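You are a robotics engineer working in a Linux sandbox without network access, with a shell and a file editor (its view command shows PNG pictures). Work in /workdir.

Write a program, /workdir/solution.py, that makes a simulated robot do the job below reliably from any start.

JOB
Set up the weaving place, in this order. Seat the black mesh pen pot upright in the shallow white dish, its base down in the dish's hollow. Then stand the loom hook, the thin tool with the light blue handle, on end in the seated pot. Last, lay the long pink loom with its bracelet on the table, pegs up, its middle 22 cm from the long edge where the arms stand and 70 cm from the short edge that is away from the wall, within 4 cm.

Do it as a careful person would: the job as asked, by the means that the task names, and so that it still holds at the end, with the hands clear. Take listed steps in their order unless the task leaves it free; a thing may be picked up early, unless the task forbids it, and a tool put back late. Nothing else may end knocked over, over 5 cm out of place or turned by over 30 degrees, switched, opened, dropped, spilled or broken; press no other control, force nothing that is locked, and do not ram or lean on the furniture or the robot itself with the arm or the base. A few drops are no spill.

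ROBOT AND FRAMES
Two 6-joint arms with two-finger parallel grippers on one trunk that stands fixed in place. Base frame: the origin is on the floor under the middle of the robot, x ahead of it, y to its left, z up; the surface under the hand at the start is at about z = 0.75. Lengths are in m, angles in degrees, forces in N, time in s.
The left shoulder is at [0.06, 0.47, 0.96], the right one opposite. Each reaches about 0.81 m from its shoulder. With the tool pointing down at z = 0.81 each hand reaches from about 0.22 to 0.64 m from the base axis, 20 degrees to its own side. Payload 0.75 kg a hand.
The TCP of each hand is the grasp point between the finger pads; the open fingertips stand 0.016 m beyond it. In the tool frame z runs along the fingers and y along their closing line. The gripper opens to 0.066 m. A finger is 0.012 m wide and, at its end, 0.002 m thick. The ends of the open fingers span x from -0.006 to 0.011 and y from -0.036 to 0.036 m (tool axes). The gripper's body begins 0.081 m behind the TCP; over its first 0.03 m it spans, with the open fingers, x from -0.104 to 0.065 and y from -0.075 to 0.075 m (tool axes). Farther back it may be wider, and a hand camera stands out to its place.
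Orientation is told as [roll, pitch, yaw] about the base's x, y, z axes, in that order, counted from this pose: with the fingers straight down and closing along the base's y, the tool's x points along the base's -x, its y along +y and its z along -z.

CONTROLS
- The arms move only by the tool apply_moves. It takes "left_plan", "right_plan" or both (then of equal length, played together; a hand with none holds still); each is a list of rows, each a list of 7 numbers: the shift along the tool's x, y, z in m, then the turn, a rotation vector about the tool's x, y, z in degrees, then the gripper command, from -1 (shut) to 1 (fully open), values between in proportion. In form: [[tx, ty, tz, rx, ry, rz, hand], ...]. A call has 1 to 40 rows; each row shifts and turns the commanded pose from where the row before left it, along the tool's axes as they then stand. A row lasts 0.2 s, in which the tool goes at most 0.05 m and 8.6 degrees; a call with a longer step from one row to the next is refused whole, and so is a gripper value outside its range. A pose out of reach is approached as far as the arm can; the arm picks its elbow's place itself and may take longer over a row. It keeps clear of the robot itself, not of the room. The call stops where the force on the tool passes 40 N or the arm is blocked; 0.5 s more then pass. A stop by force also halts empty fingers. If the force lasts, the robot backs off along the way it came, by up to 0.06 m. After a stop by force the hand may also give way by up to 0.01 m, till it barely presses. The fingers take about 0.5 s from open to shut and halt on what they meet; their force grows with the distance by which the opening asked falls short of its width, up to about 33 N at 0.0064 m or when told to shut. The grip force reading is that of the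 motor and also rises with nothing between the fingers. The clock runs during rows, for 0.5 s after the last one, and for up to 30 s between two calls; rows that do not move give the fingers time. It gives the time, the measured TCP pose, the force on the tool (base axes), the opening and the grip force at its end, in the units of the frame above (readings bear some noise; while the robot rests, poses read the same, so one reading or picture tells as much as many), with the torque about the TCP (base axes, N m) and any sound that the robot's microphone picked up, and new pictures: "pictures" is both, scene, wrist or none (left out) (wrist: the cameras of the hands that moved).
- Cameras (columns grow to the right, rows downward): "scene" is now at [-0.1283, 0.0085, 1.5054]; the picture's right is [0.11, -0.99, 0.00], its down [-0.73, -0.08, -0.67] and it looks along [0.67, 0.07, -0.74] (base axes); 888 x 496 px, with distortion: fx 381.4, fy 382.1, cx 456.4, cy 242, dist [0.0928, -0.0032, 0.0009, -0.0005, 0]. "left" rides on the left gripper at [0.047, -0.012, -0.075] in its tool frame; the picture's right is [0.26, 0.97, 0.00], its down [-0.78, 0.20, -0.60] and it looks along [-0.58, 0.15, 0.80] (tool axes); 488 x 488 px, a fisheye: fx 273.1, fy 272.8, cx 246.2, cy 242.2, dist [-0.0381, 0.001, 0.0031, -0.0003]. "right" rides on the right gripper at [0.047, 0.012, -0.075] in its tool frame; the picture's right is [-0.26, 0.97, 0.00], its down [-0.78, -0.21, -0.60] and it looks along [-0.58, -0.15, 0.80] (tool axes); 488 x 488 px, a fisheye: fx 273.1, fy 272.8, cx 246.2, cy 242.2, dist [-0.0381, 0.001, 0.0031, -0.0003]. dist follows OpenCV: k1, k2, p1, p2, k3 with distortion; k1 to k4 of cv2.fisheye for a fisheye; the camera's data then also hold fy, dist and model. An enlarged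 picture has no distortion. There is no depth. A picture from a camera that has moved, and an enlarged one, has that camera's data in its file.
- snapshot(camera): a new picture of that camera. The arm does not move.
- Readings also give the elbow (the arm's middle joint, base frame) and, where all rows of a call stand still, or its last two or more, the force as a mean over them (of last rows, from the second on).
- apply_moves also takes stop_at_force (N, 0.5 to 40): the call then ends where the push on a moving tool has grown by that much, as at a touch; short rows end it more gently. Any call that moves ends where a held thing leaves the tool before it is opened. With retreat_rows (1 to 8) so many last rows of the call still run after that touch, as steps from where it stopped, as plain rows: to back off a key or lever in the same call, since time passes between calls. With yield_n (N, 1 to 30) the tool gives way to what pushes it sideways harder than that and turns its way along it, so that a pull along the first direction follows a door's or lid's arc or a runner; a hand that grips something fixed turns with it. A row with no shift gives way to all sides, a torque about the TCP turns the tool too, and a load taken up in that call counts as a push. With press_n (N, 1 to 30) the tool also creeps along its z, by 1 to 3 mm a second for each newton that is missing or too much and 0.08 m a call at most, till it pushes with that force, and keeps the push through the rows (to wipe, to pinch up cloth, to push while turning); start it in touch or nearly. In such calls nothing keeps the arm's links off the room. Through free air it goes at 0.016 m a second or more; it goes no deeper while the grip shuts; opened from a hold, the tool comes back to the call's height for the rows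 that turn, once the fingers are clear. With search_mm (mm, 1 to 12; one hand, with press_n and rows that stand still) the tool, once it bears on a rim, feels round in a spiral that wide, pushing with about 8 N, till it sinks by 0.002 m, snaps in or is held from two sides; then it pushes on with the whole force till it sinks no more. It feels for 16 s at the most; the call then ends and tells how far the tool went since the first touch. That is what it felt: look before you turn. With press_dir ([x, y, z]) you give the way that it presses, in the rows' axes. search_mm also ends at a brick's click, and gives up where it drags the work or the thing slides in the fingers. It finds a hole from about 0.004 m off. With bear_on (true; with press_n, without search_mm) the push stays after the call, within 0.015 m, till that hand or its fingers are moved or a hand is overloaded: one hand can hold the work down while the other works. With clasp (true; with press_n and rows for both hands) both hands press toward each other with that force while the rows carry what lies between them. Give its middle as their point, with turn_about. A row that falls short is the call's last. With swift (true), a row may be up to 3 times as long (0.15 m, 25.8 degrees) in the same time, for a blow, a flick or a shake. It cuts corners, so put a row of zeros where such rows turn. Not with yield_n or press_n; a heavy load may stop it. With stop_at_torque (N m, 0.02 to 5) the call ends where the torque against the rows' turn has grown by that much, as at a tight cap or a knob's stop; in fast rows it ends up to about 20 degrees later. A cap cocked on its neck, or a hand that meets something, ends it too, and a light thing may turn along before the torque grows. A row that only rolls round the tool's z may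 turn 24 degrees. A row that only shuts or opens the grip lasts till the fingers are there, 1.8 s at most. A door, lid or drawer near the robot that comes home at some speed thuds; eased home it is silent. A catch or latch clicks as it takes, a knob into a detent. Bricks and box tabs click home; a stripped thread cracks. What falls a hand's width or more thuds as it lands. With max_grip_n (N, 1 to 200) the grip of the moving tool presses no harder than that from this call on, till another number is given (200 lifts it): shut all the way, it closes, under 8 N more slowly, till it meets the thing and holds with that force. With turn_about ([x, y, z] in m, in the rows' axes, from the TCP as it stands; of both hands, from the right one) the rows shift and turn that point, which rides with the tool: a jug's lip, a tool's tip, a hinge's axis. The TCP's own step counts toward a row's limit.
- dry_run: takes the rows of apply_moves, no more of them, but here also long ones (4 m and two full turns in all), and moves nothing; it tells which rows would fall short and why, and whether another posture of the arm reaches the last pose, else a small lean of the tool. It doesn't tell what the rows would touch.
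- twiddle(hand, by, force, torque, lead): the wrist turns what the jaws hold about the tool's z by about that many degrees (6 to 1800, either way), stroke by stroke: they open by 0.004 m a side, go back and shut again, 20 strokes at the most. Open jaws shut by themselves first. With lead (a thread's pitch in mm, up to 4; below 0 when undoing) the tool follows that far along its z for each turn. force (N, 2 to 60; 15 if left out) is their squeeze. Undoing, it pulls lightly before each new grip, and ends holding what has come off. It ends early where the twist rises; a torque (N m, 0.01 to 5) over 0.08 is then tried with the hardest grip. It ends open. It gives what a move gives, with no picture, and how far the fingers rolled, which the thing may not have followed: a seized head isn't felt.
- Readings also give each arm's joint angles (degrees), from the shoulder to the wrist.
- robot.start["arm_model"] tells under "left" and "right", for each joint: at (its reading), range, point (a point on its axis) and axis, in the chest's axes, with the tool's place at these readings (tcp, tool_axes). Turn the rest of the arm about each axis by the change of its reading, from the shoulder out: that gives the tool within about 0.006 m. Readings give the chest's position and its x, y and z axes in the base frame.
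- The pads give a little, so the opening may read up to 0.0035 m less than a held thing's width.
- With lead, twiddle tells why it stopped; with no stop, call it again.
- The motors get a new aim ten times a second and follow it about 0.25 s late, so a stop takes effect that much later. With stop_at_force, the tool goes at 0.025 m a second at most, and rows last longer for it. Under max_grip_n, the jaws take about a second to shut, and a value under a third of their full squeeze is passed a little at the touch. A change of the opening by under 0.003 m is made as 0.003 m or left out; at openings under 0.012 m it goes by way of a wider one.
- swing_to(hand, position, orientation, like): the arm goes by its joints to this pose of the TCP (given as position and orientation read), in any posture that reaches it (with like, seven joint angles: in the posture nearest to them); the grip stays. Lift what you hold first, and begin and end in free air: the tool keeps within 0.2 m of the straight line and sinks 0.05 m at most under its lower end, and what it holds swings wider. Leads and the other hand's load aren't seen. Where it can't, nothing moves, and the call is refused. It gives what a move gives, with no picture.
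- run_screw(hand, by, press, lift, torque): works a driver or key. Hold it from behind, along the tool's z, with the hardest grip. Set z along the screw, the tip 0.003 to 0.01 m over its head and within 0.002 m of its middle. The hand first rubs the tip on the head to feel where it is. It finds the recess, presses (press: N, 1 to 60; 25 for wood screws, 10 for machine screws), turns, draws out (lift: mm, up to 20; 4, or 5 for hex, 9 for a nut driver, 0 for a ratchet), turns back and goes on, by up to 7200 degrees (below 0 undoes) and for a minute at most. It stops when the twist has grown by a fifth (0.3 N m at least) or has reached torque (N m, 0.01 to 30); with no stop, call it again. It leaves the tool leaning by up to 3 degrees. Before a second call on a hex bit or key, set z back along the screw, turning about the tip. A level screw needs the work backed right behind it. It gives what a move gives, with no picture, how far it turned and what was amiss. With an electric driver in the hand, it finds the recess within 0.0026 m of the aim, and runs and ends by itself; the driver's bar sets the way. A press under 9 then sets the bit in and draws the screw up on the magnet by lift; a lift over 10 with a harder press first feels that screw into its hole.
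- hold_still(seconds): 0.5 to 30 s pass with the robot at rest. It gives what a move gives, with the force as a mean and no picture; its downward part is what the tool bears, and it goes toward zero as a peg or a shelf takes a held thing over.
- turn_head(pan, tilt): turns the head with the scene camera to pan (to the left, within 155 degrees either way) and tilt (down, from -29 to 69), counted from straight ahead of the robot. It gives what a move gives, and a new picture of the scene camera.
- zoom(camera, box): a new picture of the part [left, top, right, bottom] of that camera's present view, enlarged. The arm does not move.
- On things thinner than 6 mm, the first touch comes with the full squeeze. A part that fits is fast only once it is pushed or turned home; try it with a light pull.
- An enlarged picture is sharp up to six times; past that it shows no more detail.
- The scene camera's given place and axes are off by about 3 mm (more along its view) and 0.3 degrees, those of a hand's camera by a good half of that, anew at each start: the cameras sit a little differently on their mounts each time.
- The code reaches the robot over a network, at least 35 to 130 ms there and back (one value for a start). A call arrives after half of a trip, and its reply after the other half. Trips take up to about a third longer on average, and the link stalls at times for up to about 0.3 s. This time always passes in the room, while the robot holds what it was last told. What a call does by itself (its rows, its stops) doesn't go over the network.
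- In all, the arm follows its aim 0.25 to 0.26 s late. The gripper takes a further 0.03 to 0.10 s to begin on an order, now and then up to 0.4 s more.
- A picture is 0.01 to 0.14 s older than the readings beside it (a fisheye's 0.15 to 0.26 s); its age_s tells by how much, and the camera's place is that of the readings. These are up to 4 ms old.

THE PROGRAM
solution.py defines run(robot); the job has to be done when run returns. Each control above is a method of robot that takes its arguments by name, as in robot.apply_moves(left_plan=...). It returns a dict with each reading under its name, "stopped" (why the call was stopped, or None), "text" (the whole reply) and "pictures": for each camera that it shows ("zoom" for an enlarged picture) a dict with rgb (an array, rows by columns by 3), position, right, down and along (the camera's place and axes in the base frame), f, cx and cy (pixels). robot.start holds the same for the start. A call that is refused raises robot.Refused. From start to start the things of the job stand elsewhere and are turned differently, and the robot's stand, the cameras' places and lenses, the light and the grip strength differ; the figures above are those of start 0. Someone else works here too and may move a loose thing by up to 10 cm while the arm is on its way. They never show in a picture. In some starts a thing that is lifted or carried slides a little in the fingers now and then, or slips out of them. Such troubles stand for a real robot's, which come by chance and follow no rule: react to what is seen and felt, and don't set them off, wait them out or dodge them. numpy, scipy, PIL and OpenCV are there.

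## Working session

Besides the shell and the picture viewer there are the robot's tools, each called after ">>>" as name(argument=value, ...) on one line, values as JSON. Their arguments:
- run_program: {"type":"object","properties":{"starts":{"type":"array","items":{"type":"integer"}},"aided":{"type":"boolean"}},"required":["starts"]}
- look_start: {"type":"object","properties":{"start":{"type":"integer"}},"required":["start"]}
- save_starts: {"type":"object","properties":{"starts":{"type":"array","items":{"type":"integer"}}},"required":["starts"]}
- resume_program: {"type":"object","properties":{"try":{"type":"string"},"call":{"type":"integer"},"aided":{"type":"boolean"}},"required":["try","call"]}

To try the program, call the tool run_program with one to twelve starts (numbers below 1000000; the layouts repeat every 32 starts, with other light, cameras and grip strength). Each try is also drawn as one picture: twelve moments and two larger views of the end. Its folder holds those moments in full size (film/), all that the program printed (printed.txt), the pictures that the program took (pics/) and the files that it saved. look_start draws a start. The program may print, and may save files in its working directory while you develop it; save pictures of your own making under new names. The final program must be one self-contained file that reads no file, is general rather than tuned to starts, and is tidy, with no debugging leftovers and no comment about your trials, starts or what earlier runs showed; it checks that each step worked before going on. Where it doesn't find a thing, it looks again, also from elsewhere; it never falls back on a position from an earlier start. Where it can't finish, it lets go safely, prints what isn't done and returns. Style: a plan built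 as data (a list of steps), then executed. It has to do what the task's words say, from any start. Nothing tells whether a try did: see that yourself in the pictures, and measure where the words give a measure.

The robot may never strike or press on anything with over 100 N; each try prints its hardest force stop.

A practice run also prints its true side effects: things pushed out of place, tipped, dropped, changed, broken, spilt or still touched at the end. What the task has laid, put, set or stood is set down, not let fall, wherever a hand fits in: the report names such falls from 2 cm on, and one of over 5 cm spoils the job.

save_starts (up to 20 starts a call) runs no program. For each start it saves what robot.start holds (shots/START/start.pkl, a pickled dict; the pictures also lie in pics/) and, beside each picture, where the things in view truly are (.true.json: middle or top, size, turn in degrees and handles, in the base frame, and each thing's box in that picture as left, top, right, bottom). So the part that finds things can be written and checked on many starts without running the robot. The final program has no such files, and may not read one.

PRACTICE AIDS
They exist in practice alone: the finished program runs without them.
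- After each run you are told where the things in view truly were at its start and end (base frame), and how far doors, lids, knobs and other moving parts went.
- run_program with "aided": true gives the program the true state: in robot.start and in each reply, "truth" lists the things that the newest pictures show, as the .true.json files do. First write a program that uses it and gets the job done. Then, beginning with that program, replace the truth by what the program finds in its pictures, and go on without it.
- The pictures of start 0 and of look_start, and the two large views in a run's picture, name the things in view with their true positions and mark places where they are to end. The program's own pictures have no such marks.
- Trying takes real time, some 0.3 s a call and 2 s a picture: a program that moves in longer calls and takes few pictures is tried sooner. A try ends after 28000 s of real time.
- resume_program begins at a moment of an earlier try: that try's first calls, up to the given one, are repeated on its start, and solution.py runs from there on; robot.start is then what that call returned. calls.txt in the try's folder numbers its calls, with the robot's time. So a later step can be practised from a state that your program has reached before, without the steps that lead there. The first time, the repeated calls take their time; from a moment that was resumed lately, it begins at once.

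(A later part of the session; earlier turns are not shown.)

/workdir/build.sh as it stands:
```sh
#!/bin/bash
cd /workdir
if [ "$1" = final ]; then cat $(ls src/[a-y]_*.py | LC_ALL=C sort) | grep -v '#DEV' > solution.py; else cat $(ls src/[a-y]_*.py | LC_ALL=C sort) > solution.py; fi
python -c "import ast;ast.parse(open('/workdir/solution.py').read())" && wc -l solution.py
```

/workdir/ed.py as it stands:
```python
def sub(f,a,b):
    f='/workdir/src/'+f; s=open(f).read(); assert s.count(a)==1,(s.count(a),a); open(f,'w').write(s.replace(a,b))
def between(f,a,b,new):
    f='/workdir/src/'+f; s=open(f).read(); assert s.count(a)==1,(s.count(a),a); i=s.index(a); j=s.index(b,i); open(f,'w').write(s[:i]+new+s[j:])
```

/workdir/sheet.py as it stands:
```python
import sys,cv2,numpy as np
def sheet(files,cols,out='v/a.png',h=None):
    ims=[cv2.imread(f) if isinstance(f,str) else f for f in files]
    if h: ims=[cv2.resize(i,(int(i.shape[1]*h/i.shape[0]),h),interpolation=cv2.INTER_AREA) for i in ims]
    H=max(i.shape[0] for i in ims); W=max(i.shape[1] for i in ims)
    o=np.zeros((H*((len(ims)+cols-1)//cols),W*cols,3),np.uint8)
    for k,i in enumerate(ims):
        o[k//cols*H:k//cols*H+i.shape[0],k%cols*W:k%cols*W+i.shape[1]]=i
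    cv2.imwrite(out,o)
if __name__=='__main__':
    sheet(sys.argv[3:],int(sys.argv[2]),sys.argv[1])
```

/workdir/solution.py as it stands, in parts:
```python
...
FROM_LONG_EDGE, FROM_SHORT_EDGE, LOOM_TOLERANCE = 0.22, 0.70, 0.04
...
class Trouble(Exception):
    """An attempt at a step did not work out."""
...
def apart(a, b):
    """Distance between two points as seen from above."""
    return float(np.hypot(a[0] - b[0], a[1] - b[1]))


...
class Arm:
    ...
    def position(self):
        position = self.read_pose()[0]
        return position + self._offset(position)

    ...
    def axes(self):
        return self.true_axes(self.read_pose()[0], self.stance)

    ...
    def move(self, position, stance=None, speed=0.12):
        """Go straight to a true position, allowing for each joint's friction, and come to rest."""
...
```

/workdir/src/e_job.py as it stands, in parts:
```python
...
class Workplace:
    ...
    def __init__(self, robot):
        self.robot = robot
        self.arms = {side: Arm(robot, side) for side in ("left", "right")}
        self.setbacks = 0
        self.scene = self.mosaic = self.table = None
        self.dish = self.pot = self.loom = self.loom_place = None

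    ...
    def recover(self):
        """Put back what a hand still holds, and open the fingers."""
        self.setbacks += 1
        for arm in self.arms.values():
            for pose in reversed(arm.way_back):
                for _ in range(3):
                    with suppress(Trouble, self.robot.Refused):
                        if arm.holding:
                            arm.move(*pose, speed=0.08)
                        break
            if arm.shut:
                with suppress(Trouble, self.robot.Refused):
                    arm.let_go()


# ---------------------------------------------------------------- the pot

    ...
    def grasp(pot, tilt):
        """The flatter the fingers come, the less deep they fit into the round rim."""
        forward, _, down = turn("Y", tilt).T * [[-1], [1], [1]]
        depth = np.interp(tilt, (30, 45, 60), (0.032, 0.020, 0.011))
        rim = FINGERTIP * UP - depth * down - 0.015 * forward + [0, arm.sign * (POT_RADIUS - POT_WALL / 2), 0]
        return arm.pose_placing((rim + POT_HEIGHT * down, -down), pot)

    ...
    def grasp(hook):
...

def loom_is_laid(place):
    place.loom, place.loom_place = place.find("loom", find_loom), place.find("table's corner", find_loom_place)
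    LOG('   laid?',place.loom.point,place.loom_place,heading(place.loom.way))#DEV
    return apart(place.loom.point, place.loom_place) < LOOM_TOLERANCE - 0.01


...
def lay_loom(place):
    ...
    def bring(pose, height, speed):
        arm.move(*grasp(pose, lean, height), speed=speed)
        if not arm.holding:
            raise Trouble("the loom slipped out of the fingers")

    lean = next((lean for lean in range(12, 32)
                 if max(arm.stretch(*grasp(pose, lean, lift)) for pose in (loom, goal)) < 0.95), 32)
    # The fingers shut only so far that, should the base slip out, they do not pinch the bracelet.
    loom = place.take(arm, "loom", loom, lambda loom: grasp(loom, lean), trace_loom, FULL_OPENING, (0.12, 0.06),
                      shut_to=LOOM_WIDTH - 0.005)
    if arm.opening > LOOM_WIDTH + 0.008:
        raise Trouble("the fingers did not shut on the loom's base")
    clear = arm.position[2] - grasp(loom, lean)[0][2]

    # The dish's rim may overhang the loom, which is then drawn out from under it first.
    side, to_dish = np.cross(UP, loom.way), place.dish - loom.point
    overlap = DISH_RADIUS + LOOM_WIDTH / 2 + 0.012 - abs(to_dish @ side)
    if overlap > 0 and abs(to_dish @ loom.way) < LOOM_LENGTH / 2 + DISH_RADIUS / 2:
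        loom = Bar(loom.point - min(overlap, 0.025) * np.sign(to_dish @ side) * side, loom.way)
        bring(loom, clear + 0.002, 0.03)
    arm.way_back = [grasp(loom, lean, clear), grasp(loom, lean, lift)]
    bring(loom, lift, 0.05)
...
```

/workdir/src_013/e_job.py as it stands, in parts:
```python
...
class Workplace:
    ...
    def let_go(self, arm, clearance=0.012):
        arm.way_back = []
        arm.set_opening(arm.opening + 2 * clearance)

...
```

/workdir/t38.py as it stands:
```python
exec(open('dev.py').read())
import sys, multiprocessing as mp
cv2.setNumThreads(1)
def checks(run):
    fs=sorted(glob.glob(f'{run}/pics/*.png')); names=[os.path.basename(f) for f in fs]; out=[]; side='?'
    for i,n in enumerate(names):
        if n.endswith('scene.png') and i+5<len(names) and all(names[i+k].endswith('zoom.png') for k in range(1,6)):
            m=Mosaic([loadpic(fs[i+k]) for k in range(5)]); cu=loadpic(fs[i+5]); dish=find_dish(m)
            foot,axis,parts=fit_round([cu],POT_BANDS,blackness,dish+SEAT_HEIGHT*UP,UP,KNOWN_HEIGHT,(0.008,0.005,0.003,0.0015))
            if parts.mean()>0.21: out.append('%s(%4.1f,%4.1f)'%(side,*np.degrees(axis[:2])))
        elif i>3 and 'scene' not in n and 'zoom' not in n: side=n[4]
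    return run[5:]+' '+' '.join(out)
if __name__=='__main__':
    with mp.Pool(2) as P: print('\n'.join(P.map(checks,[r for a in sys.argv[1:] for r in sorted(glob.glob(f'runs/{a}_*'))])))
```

View /workdir/runs/024_start201/film.png

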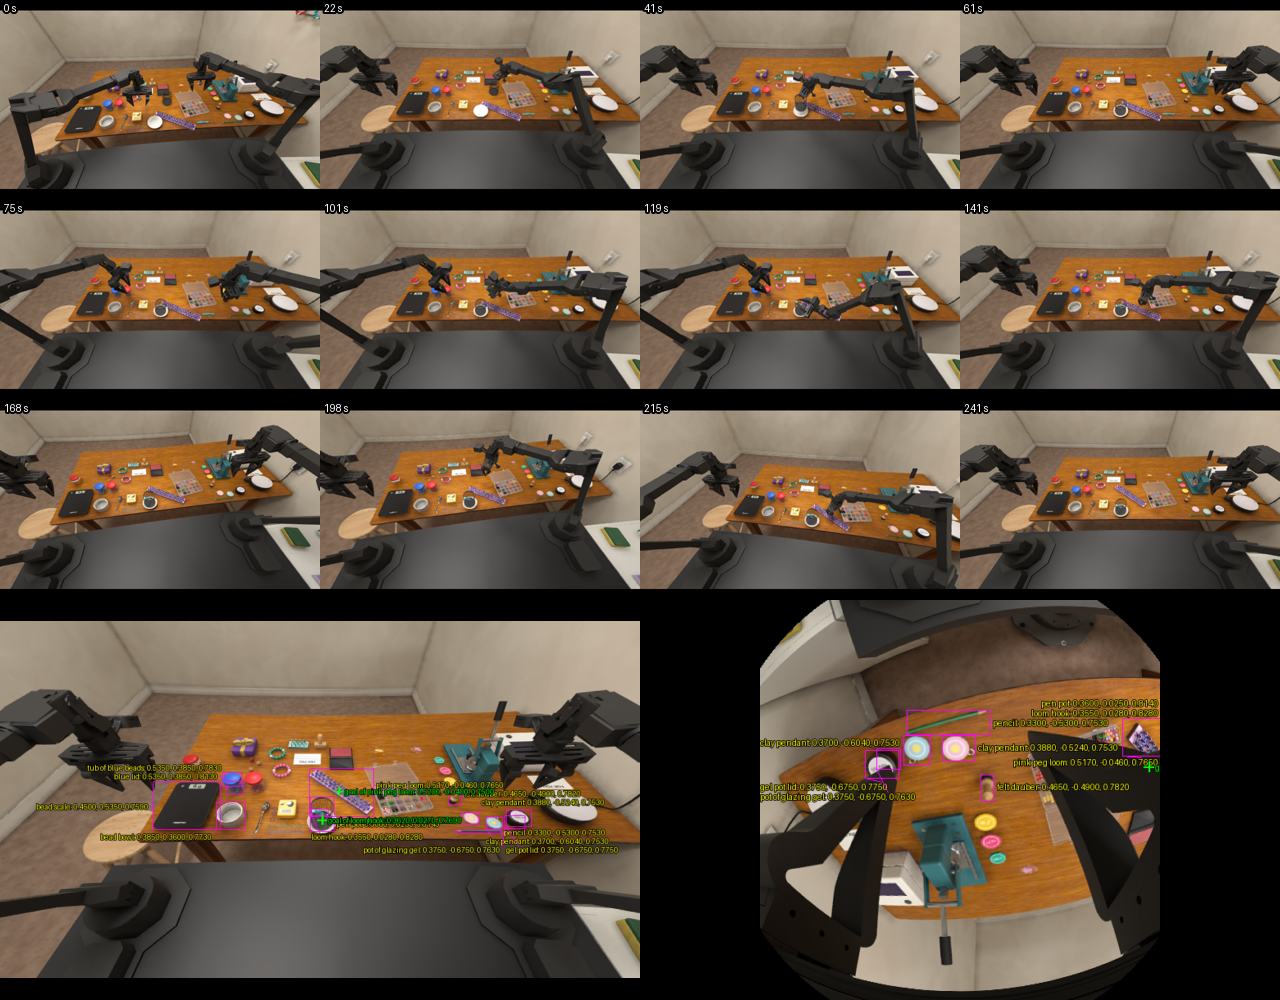

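View /workdir/runs/024_start203/film.png

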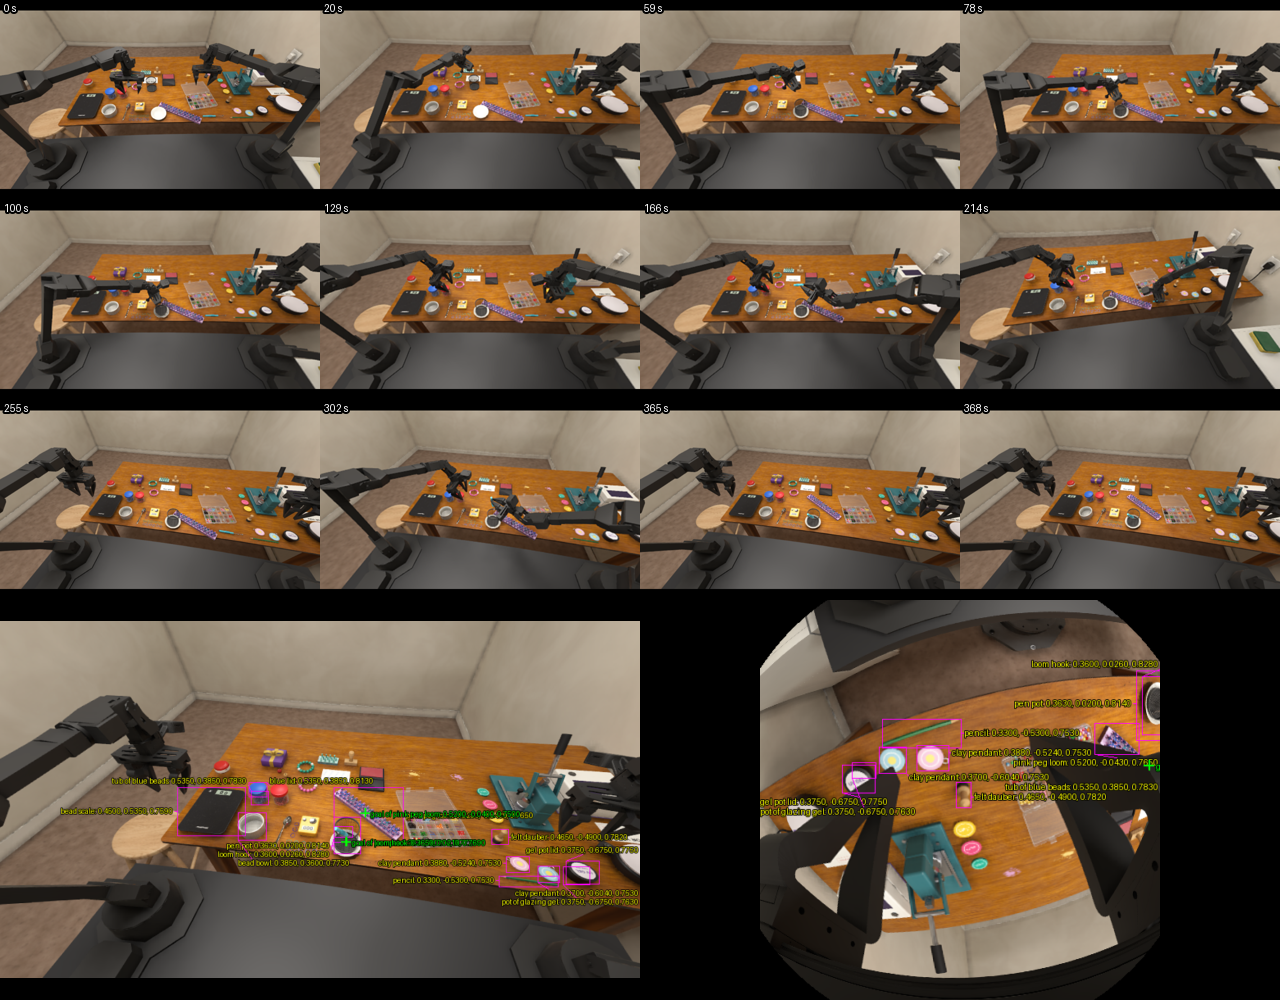

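```bash
cd /workdir && cat dev.py | head -60; ls runs/024_start203/pics | grep -v json | tr '\n' ' '; python t38.py 024
```

```text
import pickle,glob,sys,numpy as np,cv2,os,json
np.set_printoptions(suppress=True,precision=3,linewidth=200)
src=''.join(open(f).read() for f in sorted(glob.glob('/workdir/src/[a-y]_*.py')))
exec(src)
print=builtins.print
LOG=lambda *a:None
from sheet import sheet
def mk(d):
    v=View.__new__(View); v.__dict__.update(d); return v
def data():
    for f in sorted(glob.glob('/workdir/runs/00[67]*/data.pkl')):
        D=pickle.load(open(f,'rb')); D['survey']=[mk(v) for v in D['survey']]; D['wrist']=[(t,mk(v),p,a) for t,v,p,a in D['wrist']]
        yield f.split('/')[-2],D
def loadpic(f):
    d=json.load(open(f.replace('.png','.json'))); d['rgb']=cv2.imread(f)[:,:,::-1]; return View(d)
def show(rgb): return np.ascontiguousarray(rgb[::-1,::-1,::-1])
000_left.png 000_right.png 000_scene.png 003_scene.png 005_scene.png 006_zoom.png 007_zoom.png 008_zoom.png 009_zoom.png 010_zoom.png 013_left.png 015_left.png 016_zoom.png 019_left.png 020_zoom.png 028_left.png 029_zoom.png 033_left.png 034_zoom.png 037_left.png 038_zoom.png 049_scene.png 051_scene.png 052_zoom.png 053_zoom.png 054_zoom.png 055_zoom.png 056_zoom.png 057_zoom.png 060_left.png 062_left.png 063_zoom.png 066_left.png 067_zoom.png 075_left.png 076_zoom.png 080_left.png 081_zoom.png 083_left.png 085_zoom.png 096_scene.png 098_scene.png 099_zoom.png 100_zoom.png 101_zoom.png 102_zoom.png 103_zoom.png 104_zoom.png 107_left.png 109_right.png 112_right.png 114_right.png 128_left.png 129_zoom.png 130_zoom.png 132_left.png 133_zoom.png 148_scene.png 150_scene.png 151_zoom.png 152_zoom.png 153_zoom.png 154_zoom.png 155_zoom.png 156_zoom.png 158_left.png 161_right.png 163_right.png 165_right.png 178_left.png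 179_zoom.png 193_scene.png 195_scene.png 196_zoom.png 197_zoom.png 198_zoom.png 199_zoom.png 200_zoom.png 201_zoom.png 203_left.png 205_right.png 208_right.png 210_right.png 223_left.png 224_zoom.png 225_zoom.png 228_left.png 229_zoom.png 231_left.png 232_zoom.png 242_scene.png 244_scene.png 245_zoom.png 246_zoom.png 247_zoom.png 248_zoom.png 249_zoom.png 250_zoom.png 252_right.png 254_right.png 256_right.png 266_right.png 275_scene.png 277_scene.png 278_zoom.png 279_zoom.png 280_zoom.png 281_zoom.png 282_zoom.png 283_zoom.png 024_start200 l( 0.1,-0.2) l(-0.3,-1.4) r( 0.1,-0.5)
024_start201 r(-1.7,-3.7) l(-3.5,-3.0) r(-3.5,-2.7) r(-3.3,-4.1) r(-3.4,-2.7)
024_start202 l(-3.6,-0.1) l(-4.9,-0.5) r(-4.0, 0.0)
024_start203 l(-6.3,-1.1) l(-1.8,-0.5) l(-1.0,-0.1) l(-1.7,-0.6) l(-2.9,-1.1) r(-2.6,-0.7)
024_start204 l( 0.7, 0.7) l( 0.6, 0.5) r( 1.0, 0.0) r( 1.4, 0.7)
024_start205 l(-1.6, 0.5) l(-2.9, 0.3) r(-2.1, 0.6)
024_start206 r( 1.0, 0.8) l( 0.7, 0.7) r( 1.0, 0.7)
024_start207 r( 0.7,-0.3) l( 0.4,-0.6) r( 0.5,-0.5)
024_start208 r(-0.0,-1.4) l(-1.0,-2.2) r(-0.5,-1.7)
024_start209 r(-0.8,-0.6) l(-1.3, 0.1) r(-1.2, 0.5)
024_start210 l( 0.3, 2.6) l(-0.9, 1.8) r( 0.5, 2.5)
024_start211 l( 2.3, 1.0) l( 1.2, 0.5) r( 1.4, 0.9)
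```

```bash
cd /workdir && python - <<'EOF'
import cv2,numpy as np
d='runs/024_start203/pics/'
names=['128_left','129_zoom','132_left','133_zoom','178_left','179_zoom','223_left','224_zoom']
ims=[cv2.resize(cv2.imread(d+n+'.png'),(400,400)) for n in names]
for im,n in zip(ims,names): cv2.putText(im,n,(5,20),0,0.7,(0,255,255),2)
cv2.imwrite('v/a.png',np.vstack([np.hstack(ims[:4]),np.hstack(ims[4:])]))
EOF
```

```text
(no output)
```

View /workdir/v/a.png

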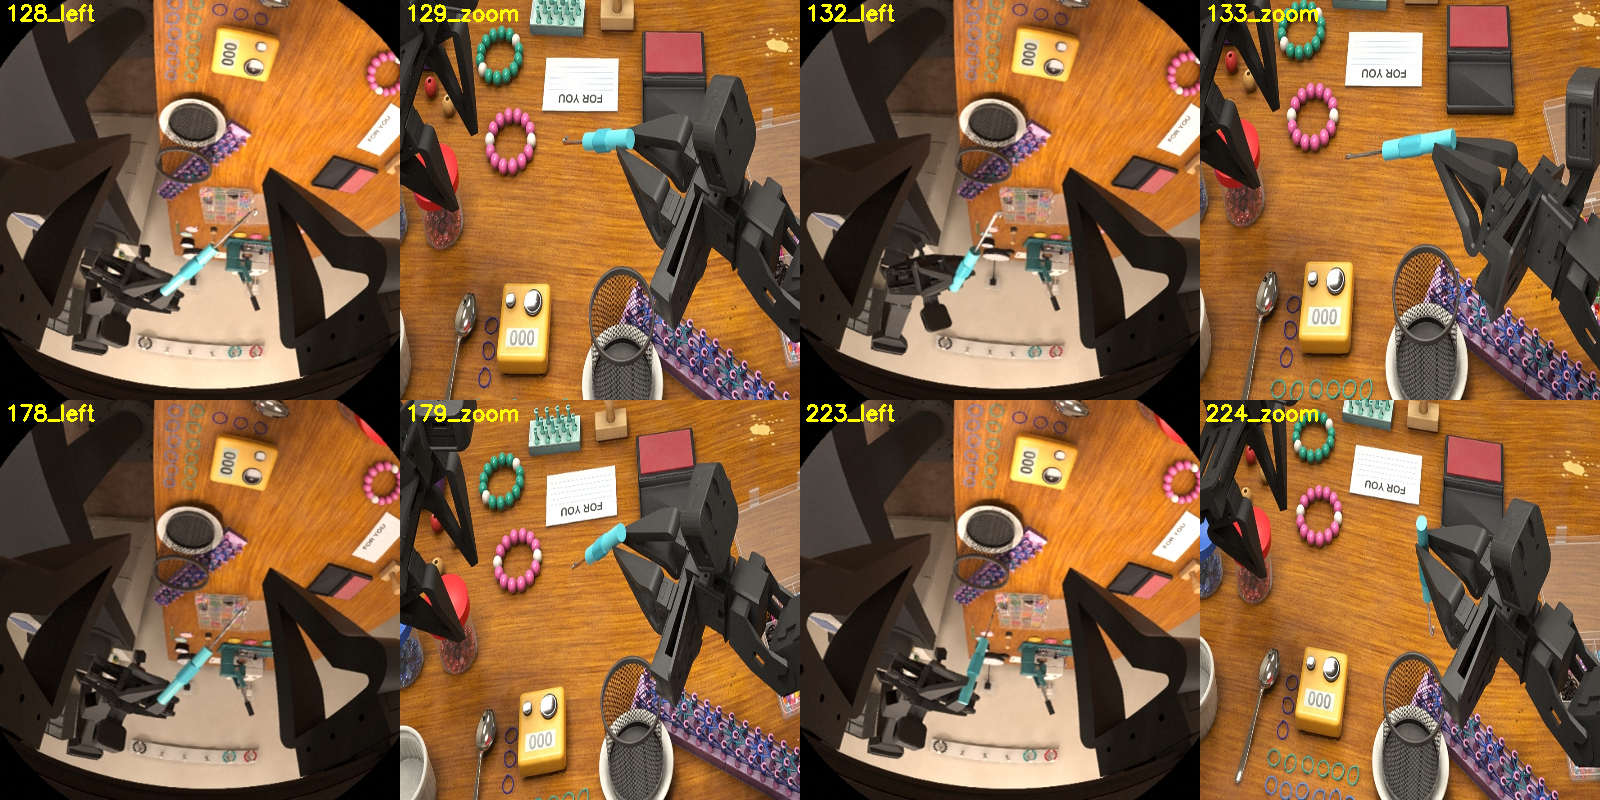

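```bash
cd /workdir && cat > /tmp/e3.py <<'EOF'
exec(open('/workdir/ed.py').read())
sub('e_job.py',"""        self.setbacks = 0
""","""        self.setbacks, self.loom_slipped = 0, False
""")
sub('e_job.py',"""def loom_is_laid(place):
""","""def loom_is_laid(place):
    \"\"\"A loom that slipped out of the fingers may rest on other things, so it does not count as laid.\"\"\"
""")
sub('e_job.py',"""    return apart(place.loom.point, place.loom_place) < LOOM_TOLERANCE - 0.01
""","""    return apart(place.loom.point, place.loom_place) < LOOM_TOLERANCE - 0.01 and not place.loom_slipped
""")
sub('e_job.py',"""        arm.move(*grasp(pose, lean, height), speed=speed)
        if not arm.holding:
            raise Trouble("the loom slipped out of the fingers")
""","""        with suppress(Trouble) if False else nullcontext():
            pass
""")
EOF
python - <<'EOF'
exec(open('/workdir/ed.py').read())
sub('e_job.py',"""        self.setbacks = 0
""","""        self.setbacks, self.loom_set_down = 0, False
""")
sub('e_job.py',"""def loom_is_laid(place):
""","""def loom_is_laid(place):
    \"\"\"A loom that slipped out near its place may rest on other things, so it is laid again.\"\"\"
""")
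sub('e_job.py',"""    return apart(place.loom.point, place.loom_place) < LOOM_TOLERANCE - 0.01
""","""    return place.loom_set_down and apart(place.loom.point, place.loom_place) < LOOM_TOLERANCE - 0.01
""")
sub('e_job.py',"""    clear = arm.position[2] - grasp(loom, lean)[0][2]
""","""    clear, place.loom_set_down = arm.position[2] - grasp(loom, lean)[0][2], False
""")
sub('e_job.py',"""    arm.let_go()
    arm.move(arm.position - 0.06 * arm.axes[:, 2], speed=0.06)
""","""    arm.let_go()
    place.loom_set_down = True
    arm.move(arm.position - 0.06 * arm.axes[:, 2], speed=0.06)
""")
EOF
rm /tmp/e3.py; ./build.sh final && python lint.py; sed -n '/^def loom_is_laid/,/^def free/p;/^def lay_loom/,$p' solution.py; grep -n "" runs/024_start201/calls.txt | tail -32
```

```text
1194 solution.py
def loom_is_laid(place):
    """A loom that slipped out near its place may rest on other things, so it is laid again."""
    place.loom, place.loom_place = place.find("loom", find_loom), place.find("table's corner", find_loom_place)
    return place.loom_set_down and apart(place.loom.point, place.loom_place) < LOOM_TOLERANCE - 0.01


def free_pose_near(view, loom, goal):
def lay_loom(place):
    """Take the loom across the middle of its base and carry it low to its place."""
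    arm, lift = place.nearer_arm(place.loom.point), 0.03
    loom = Bar(place.loom.point, place.loom.way * np.sign(place.loom.way @ (place.loom.point - arm.shoulder)))
    goal = free_pose_near(place.mosaic, loom, place.loom_place)

    def grasp(loom, lean, height=0.0):
        axes = turn("ZY", heading(loom.way), 180 - lean)
        position = loom.point + (0.005 * np.sin(np.radians(lean)) + height) * UP - FINGERTIP * axes[:, 2]
        return position, arm.stance_for(position, axes)

    def bring(pose, height, speed):
        arm.move(*grasp(pose, lean, height), speed=speed)
        if not arm.holding:
            raise Trouble("the loom slipped out of the fingers")

    lean = next((lean for lean in range(12, 32)
                 if max(arm.stretch(*grasp(pose, lean, lift)) for pose in (loom, goal)) < 0.95), 32)
    # The fingers shut only so far that, should the base slip out, they do not pinch the bracelet.
    loom = place.take(arm, "loom", loom, lambda loom: grasp(loom, lean), trace_loom, FULL_OPENING, (0.12, 0.06),
                      shut_to=LOOM_WIDTH - 0.005)
    if arm.opening > LOOM_WIDTH + 0.008:
        raise Trouble("the fingers did not shut on the loom's base")
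    clear, place.loom_set_down = arm.position[2] - grasp(loom, lean)[0][2], False

    # The dish's rim may overhang the loom, which is then drawn out from under it first.
    side, to_dish = np.cross(UP, loom.way), place.dish - loom.point
    overlap = DISH_RADIUS + LOOM_WIDTH / 2 + 0.012 - abs(to_dish @ side)
    if overlap > 0 and abs(to_dish @ loom.way) < LOOM_LENGTH / 2 + DISH_RADIUS / 2:
        loom = Bar(loom.point - min(overlap, 0.025) * np.sign(to_dish @ side) * side, loom.way)
        bring(loom, clear + 0.002, 0.03)
    arm.way_back = [grasp(loom, lean, clear), grasp(loom, lean, lift)]
    bring(loom, lift, 0.05)
    bring(goal, lift, 0.08)
    arm.look(place.table)
    bring(goal, clear + 0.01, 0.06)
    bring(goal, clear - 0.002, 0.03)
    arm.let_go()
    place.loom_set_down = True
    arm.move(arm.position - 0.06 * arm.axes[:, 2], speed=0.06)


# ---------------------------------------------------------------- the plan

Step = namedtuple("Step", "words act check")

PLAN = [
    Step("seat the pen pot in the dish", seat_pot, pot_is_seated),
    Step("stand the loom hook in the pot", stand_hook, hook_is_standing),
    Step("lay the loom in its place", lay_loom, loom_is_laid),
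]
ROUNDS = 12


def run(robot):
    """Survey the table and work on the first step that does not hold, until all of them do."""
    place, done = Workplace(robot), 0
    for rounds_left in range(ROUNDS, -1, -1):
        try:
            place.survey()
            done = 0
            while done < len(PLAN) and PLAN[done].check(place):
                done += 1
            if done == len(PLAN) or not rounds_left:
                break
            print(f"Going to {PLAN[done].words}.")
            PLAN[done].act(place)
        except (Trouble, robot.Refused, ValueError) as trouble:
            print(f"Trouble: {trouble}")
            place.recover()
    for step in PLAN[done:]:
        print(f"Not done: {step.words}.")
146:146 202.3 s zoom
147:147 202.4 s zoom
148:148 203.7 s zoom
149:149 203.9 s zoom
150:150 204.0 s zoom
151:151 208.1 s apply_moves
152:152 208.9 s apply_moves
153:153 211.7 s apply_moves
154:154 212.4 s apply_moves
155:155 214.6 s apply_moves
156:156 215.4 s apply_moves
157:157 217.0 s apply_moves
158:158 218.8 s apply_moves
159:159 220.1 s apply_moves
160:160 221.3 s apply_moves
161:161 222.5 s apply_moves
162:162 224.2 s apply_moves
163:163 225.8 s apply_moves
164:164 229.1 s apply_moves
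165:165 230.7 s apply_moves
166:166 231.5 s swing_to
167:167 234.6 s apply_moves
168:168 236.6 s swing_to
169:169 237.7 s turn_head
170:170 238.8 s hold_still
171:171 238.8 s snapshot
172:172 238.9 s zoom
173:173 239.0 s zoom
174:174 239.1 s zoom
175:175 239.2 s zoom
176:176 240.4 s zoom
177:177 240.7 s zoom
```

>>> resume_program(try="024_start201", call=170)

```text
start 201: the program ran to its end; ended at 284 s after 41 calls; force stops 0; side effects: none; picture: runs/025_start201/film.png
truly, at the start (base frame, m): pen pot middle [0.565, -0.083, 0.799], turned 63.0 degrees; dish top [0.36, 0.025, 0.758], turned -90.0 degrees; loom hook middle [0.34, -0.352, 0.756], turned -90.0 degrees; pot top [0.565, -0.083, 0.754], turned 63.0 degrees; pink peg loom middle [0.37, -0.118, 0.765], turned -27.0 degrees; craft table top [0.58, -0.19, 0.75], turned -90.0 degrees; count key middle [0.434, 0.148, 0.78], slid to -0.0 (shut 0.0, open 0.002); rubber band middle [0.354, 0.102, 0.751]; rubber band middle [0.325, 0.102, 0.751]; rubber band middle [0.354, 0.124, 0.751]; rubber band middle [0.328, 0.124, 0.751]; clear key middle [0.436, 0.18, 0.78], slid to -0.0 (shut 0.0, open 0.002); bead dish middle [0.36, 0.025, 0.762], turned -90.0 degrees; rubber band middle [0.353, 0.146, 0.751]; rubber band middle [0.326, 0.147, 0.751]; band counter middle [0.42, 0.16, 0.764], turned 90.0 degrees
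truly, at the end (base frame, m): pen pot middle [0.36, 0.025, 0.814], turned 80.0 degrees; dish top [0.36, 0.025, 0.758], turned -90.0 degrees; loom hook middle [0.355, 0.028, 0.828], turned -34.0 degrees; pot top [0.362, 0.027, 0.769], turned 80.0 degrees; pink peg loom middle [0.517, -0.046, 0.765], turned -43.0 degrees; craft table top [0.58, -0.19, 0.75], turned -90.0 degrees; pencil middle [0.33, -0.53, 0.753], turned 180.0 degrees; clay pendant middle [0.388, -0.524, 0.753], turned -30.0 degrees; bead bowl middle [0.385, 0.36, 0.773], turned -90.0 degrees; felt dauber middle [0.465, -0.49, 0.782], turned -90.0 degrees; clay pendant middle [0.37, -0.604, 0.753], turned -130.0 degrees; bead scale middle [0.45, 0.535, 0.759], turned 90.0 degrees; letter bead middle [0.428, -0.375, 0.755], turned 179.0 degrees; letter bead middle [0.441, -0.393, 0.755], turned -96.0 degrees; letter bead middle [0.44, -0.383, 0.755], turned 32.0 degrees; letter bead middle [0.438, -0.374, 0.755], turned 55.0 degrees
truly, parts that move: count key slides from 0 (shut) to 2 (open) mm: -0 at the start, -0 to -0 on the way, -0 at the end; clear key slides from 0 (shut) to 2 (open) mm: -0 at the start, -0 to -0 on the way, -0 at the end; ink pad lid turns from 0 (shut) to 180 (open) degrees: 180 at the start, 180 to 180 on the way, 180 at the end; bead box lid turns from 0 (shut) to 186 (open) degrees: 186 at the start, 186 to 186 on the way, 186 at the end
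Going to lay the loom in its place.
```

```bash
cd /workdir && cp solution.py final_026.py
```

```text
(no output)
```

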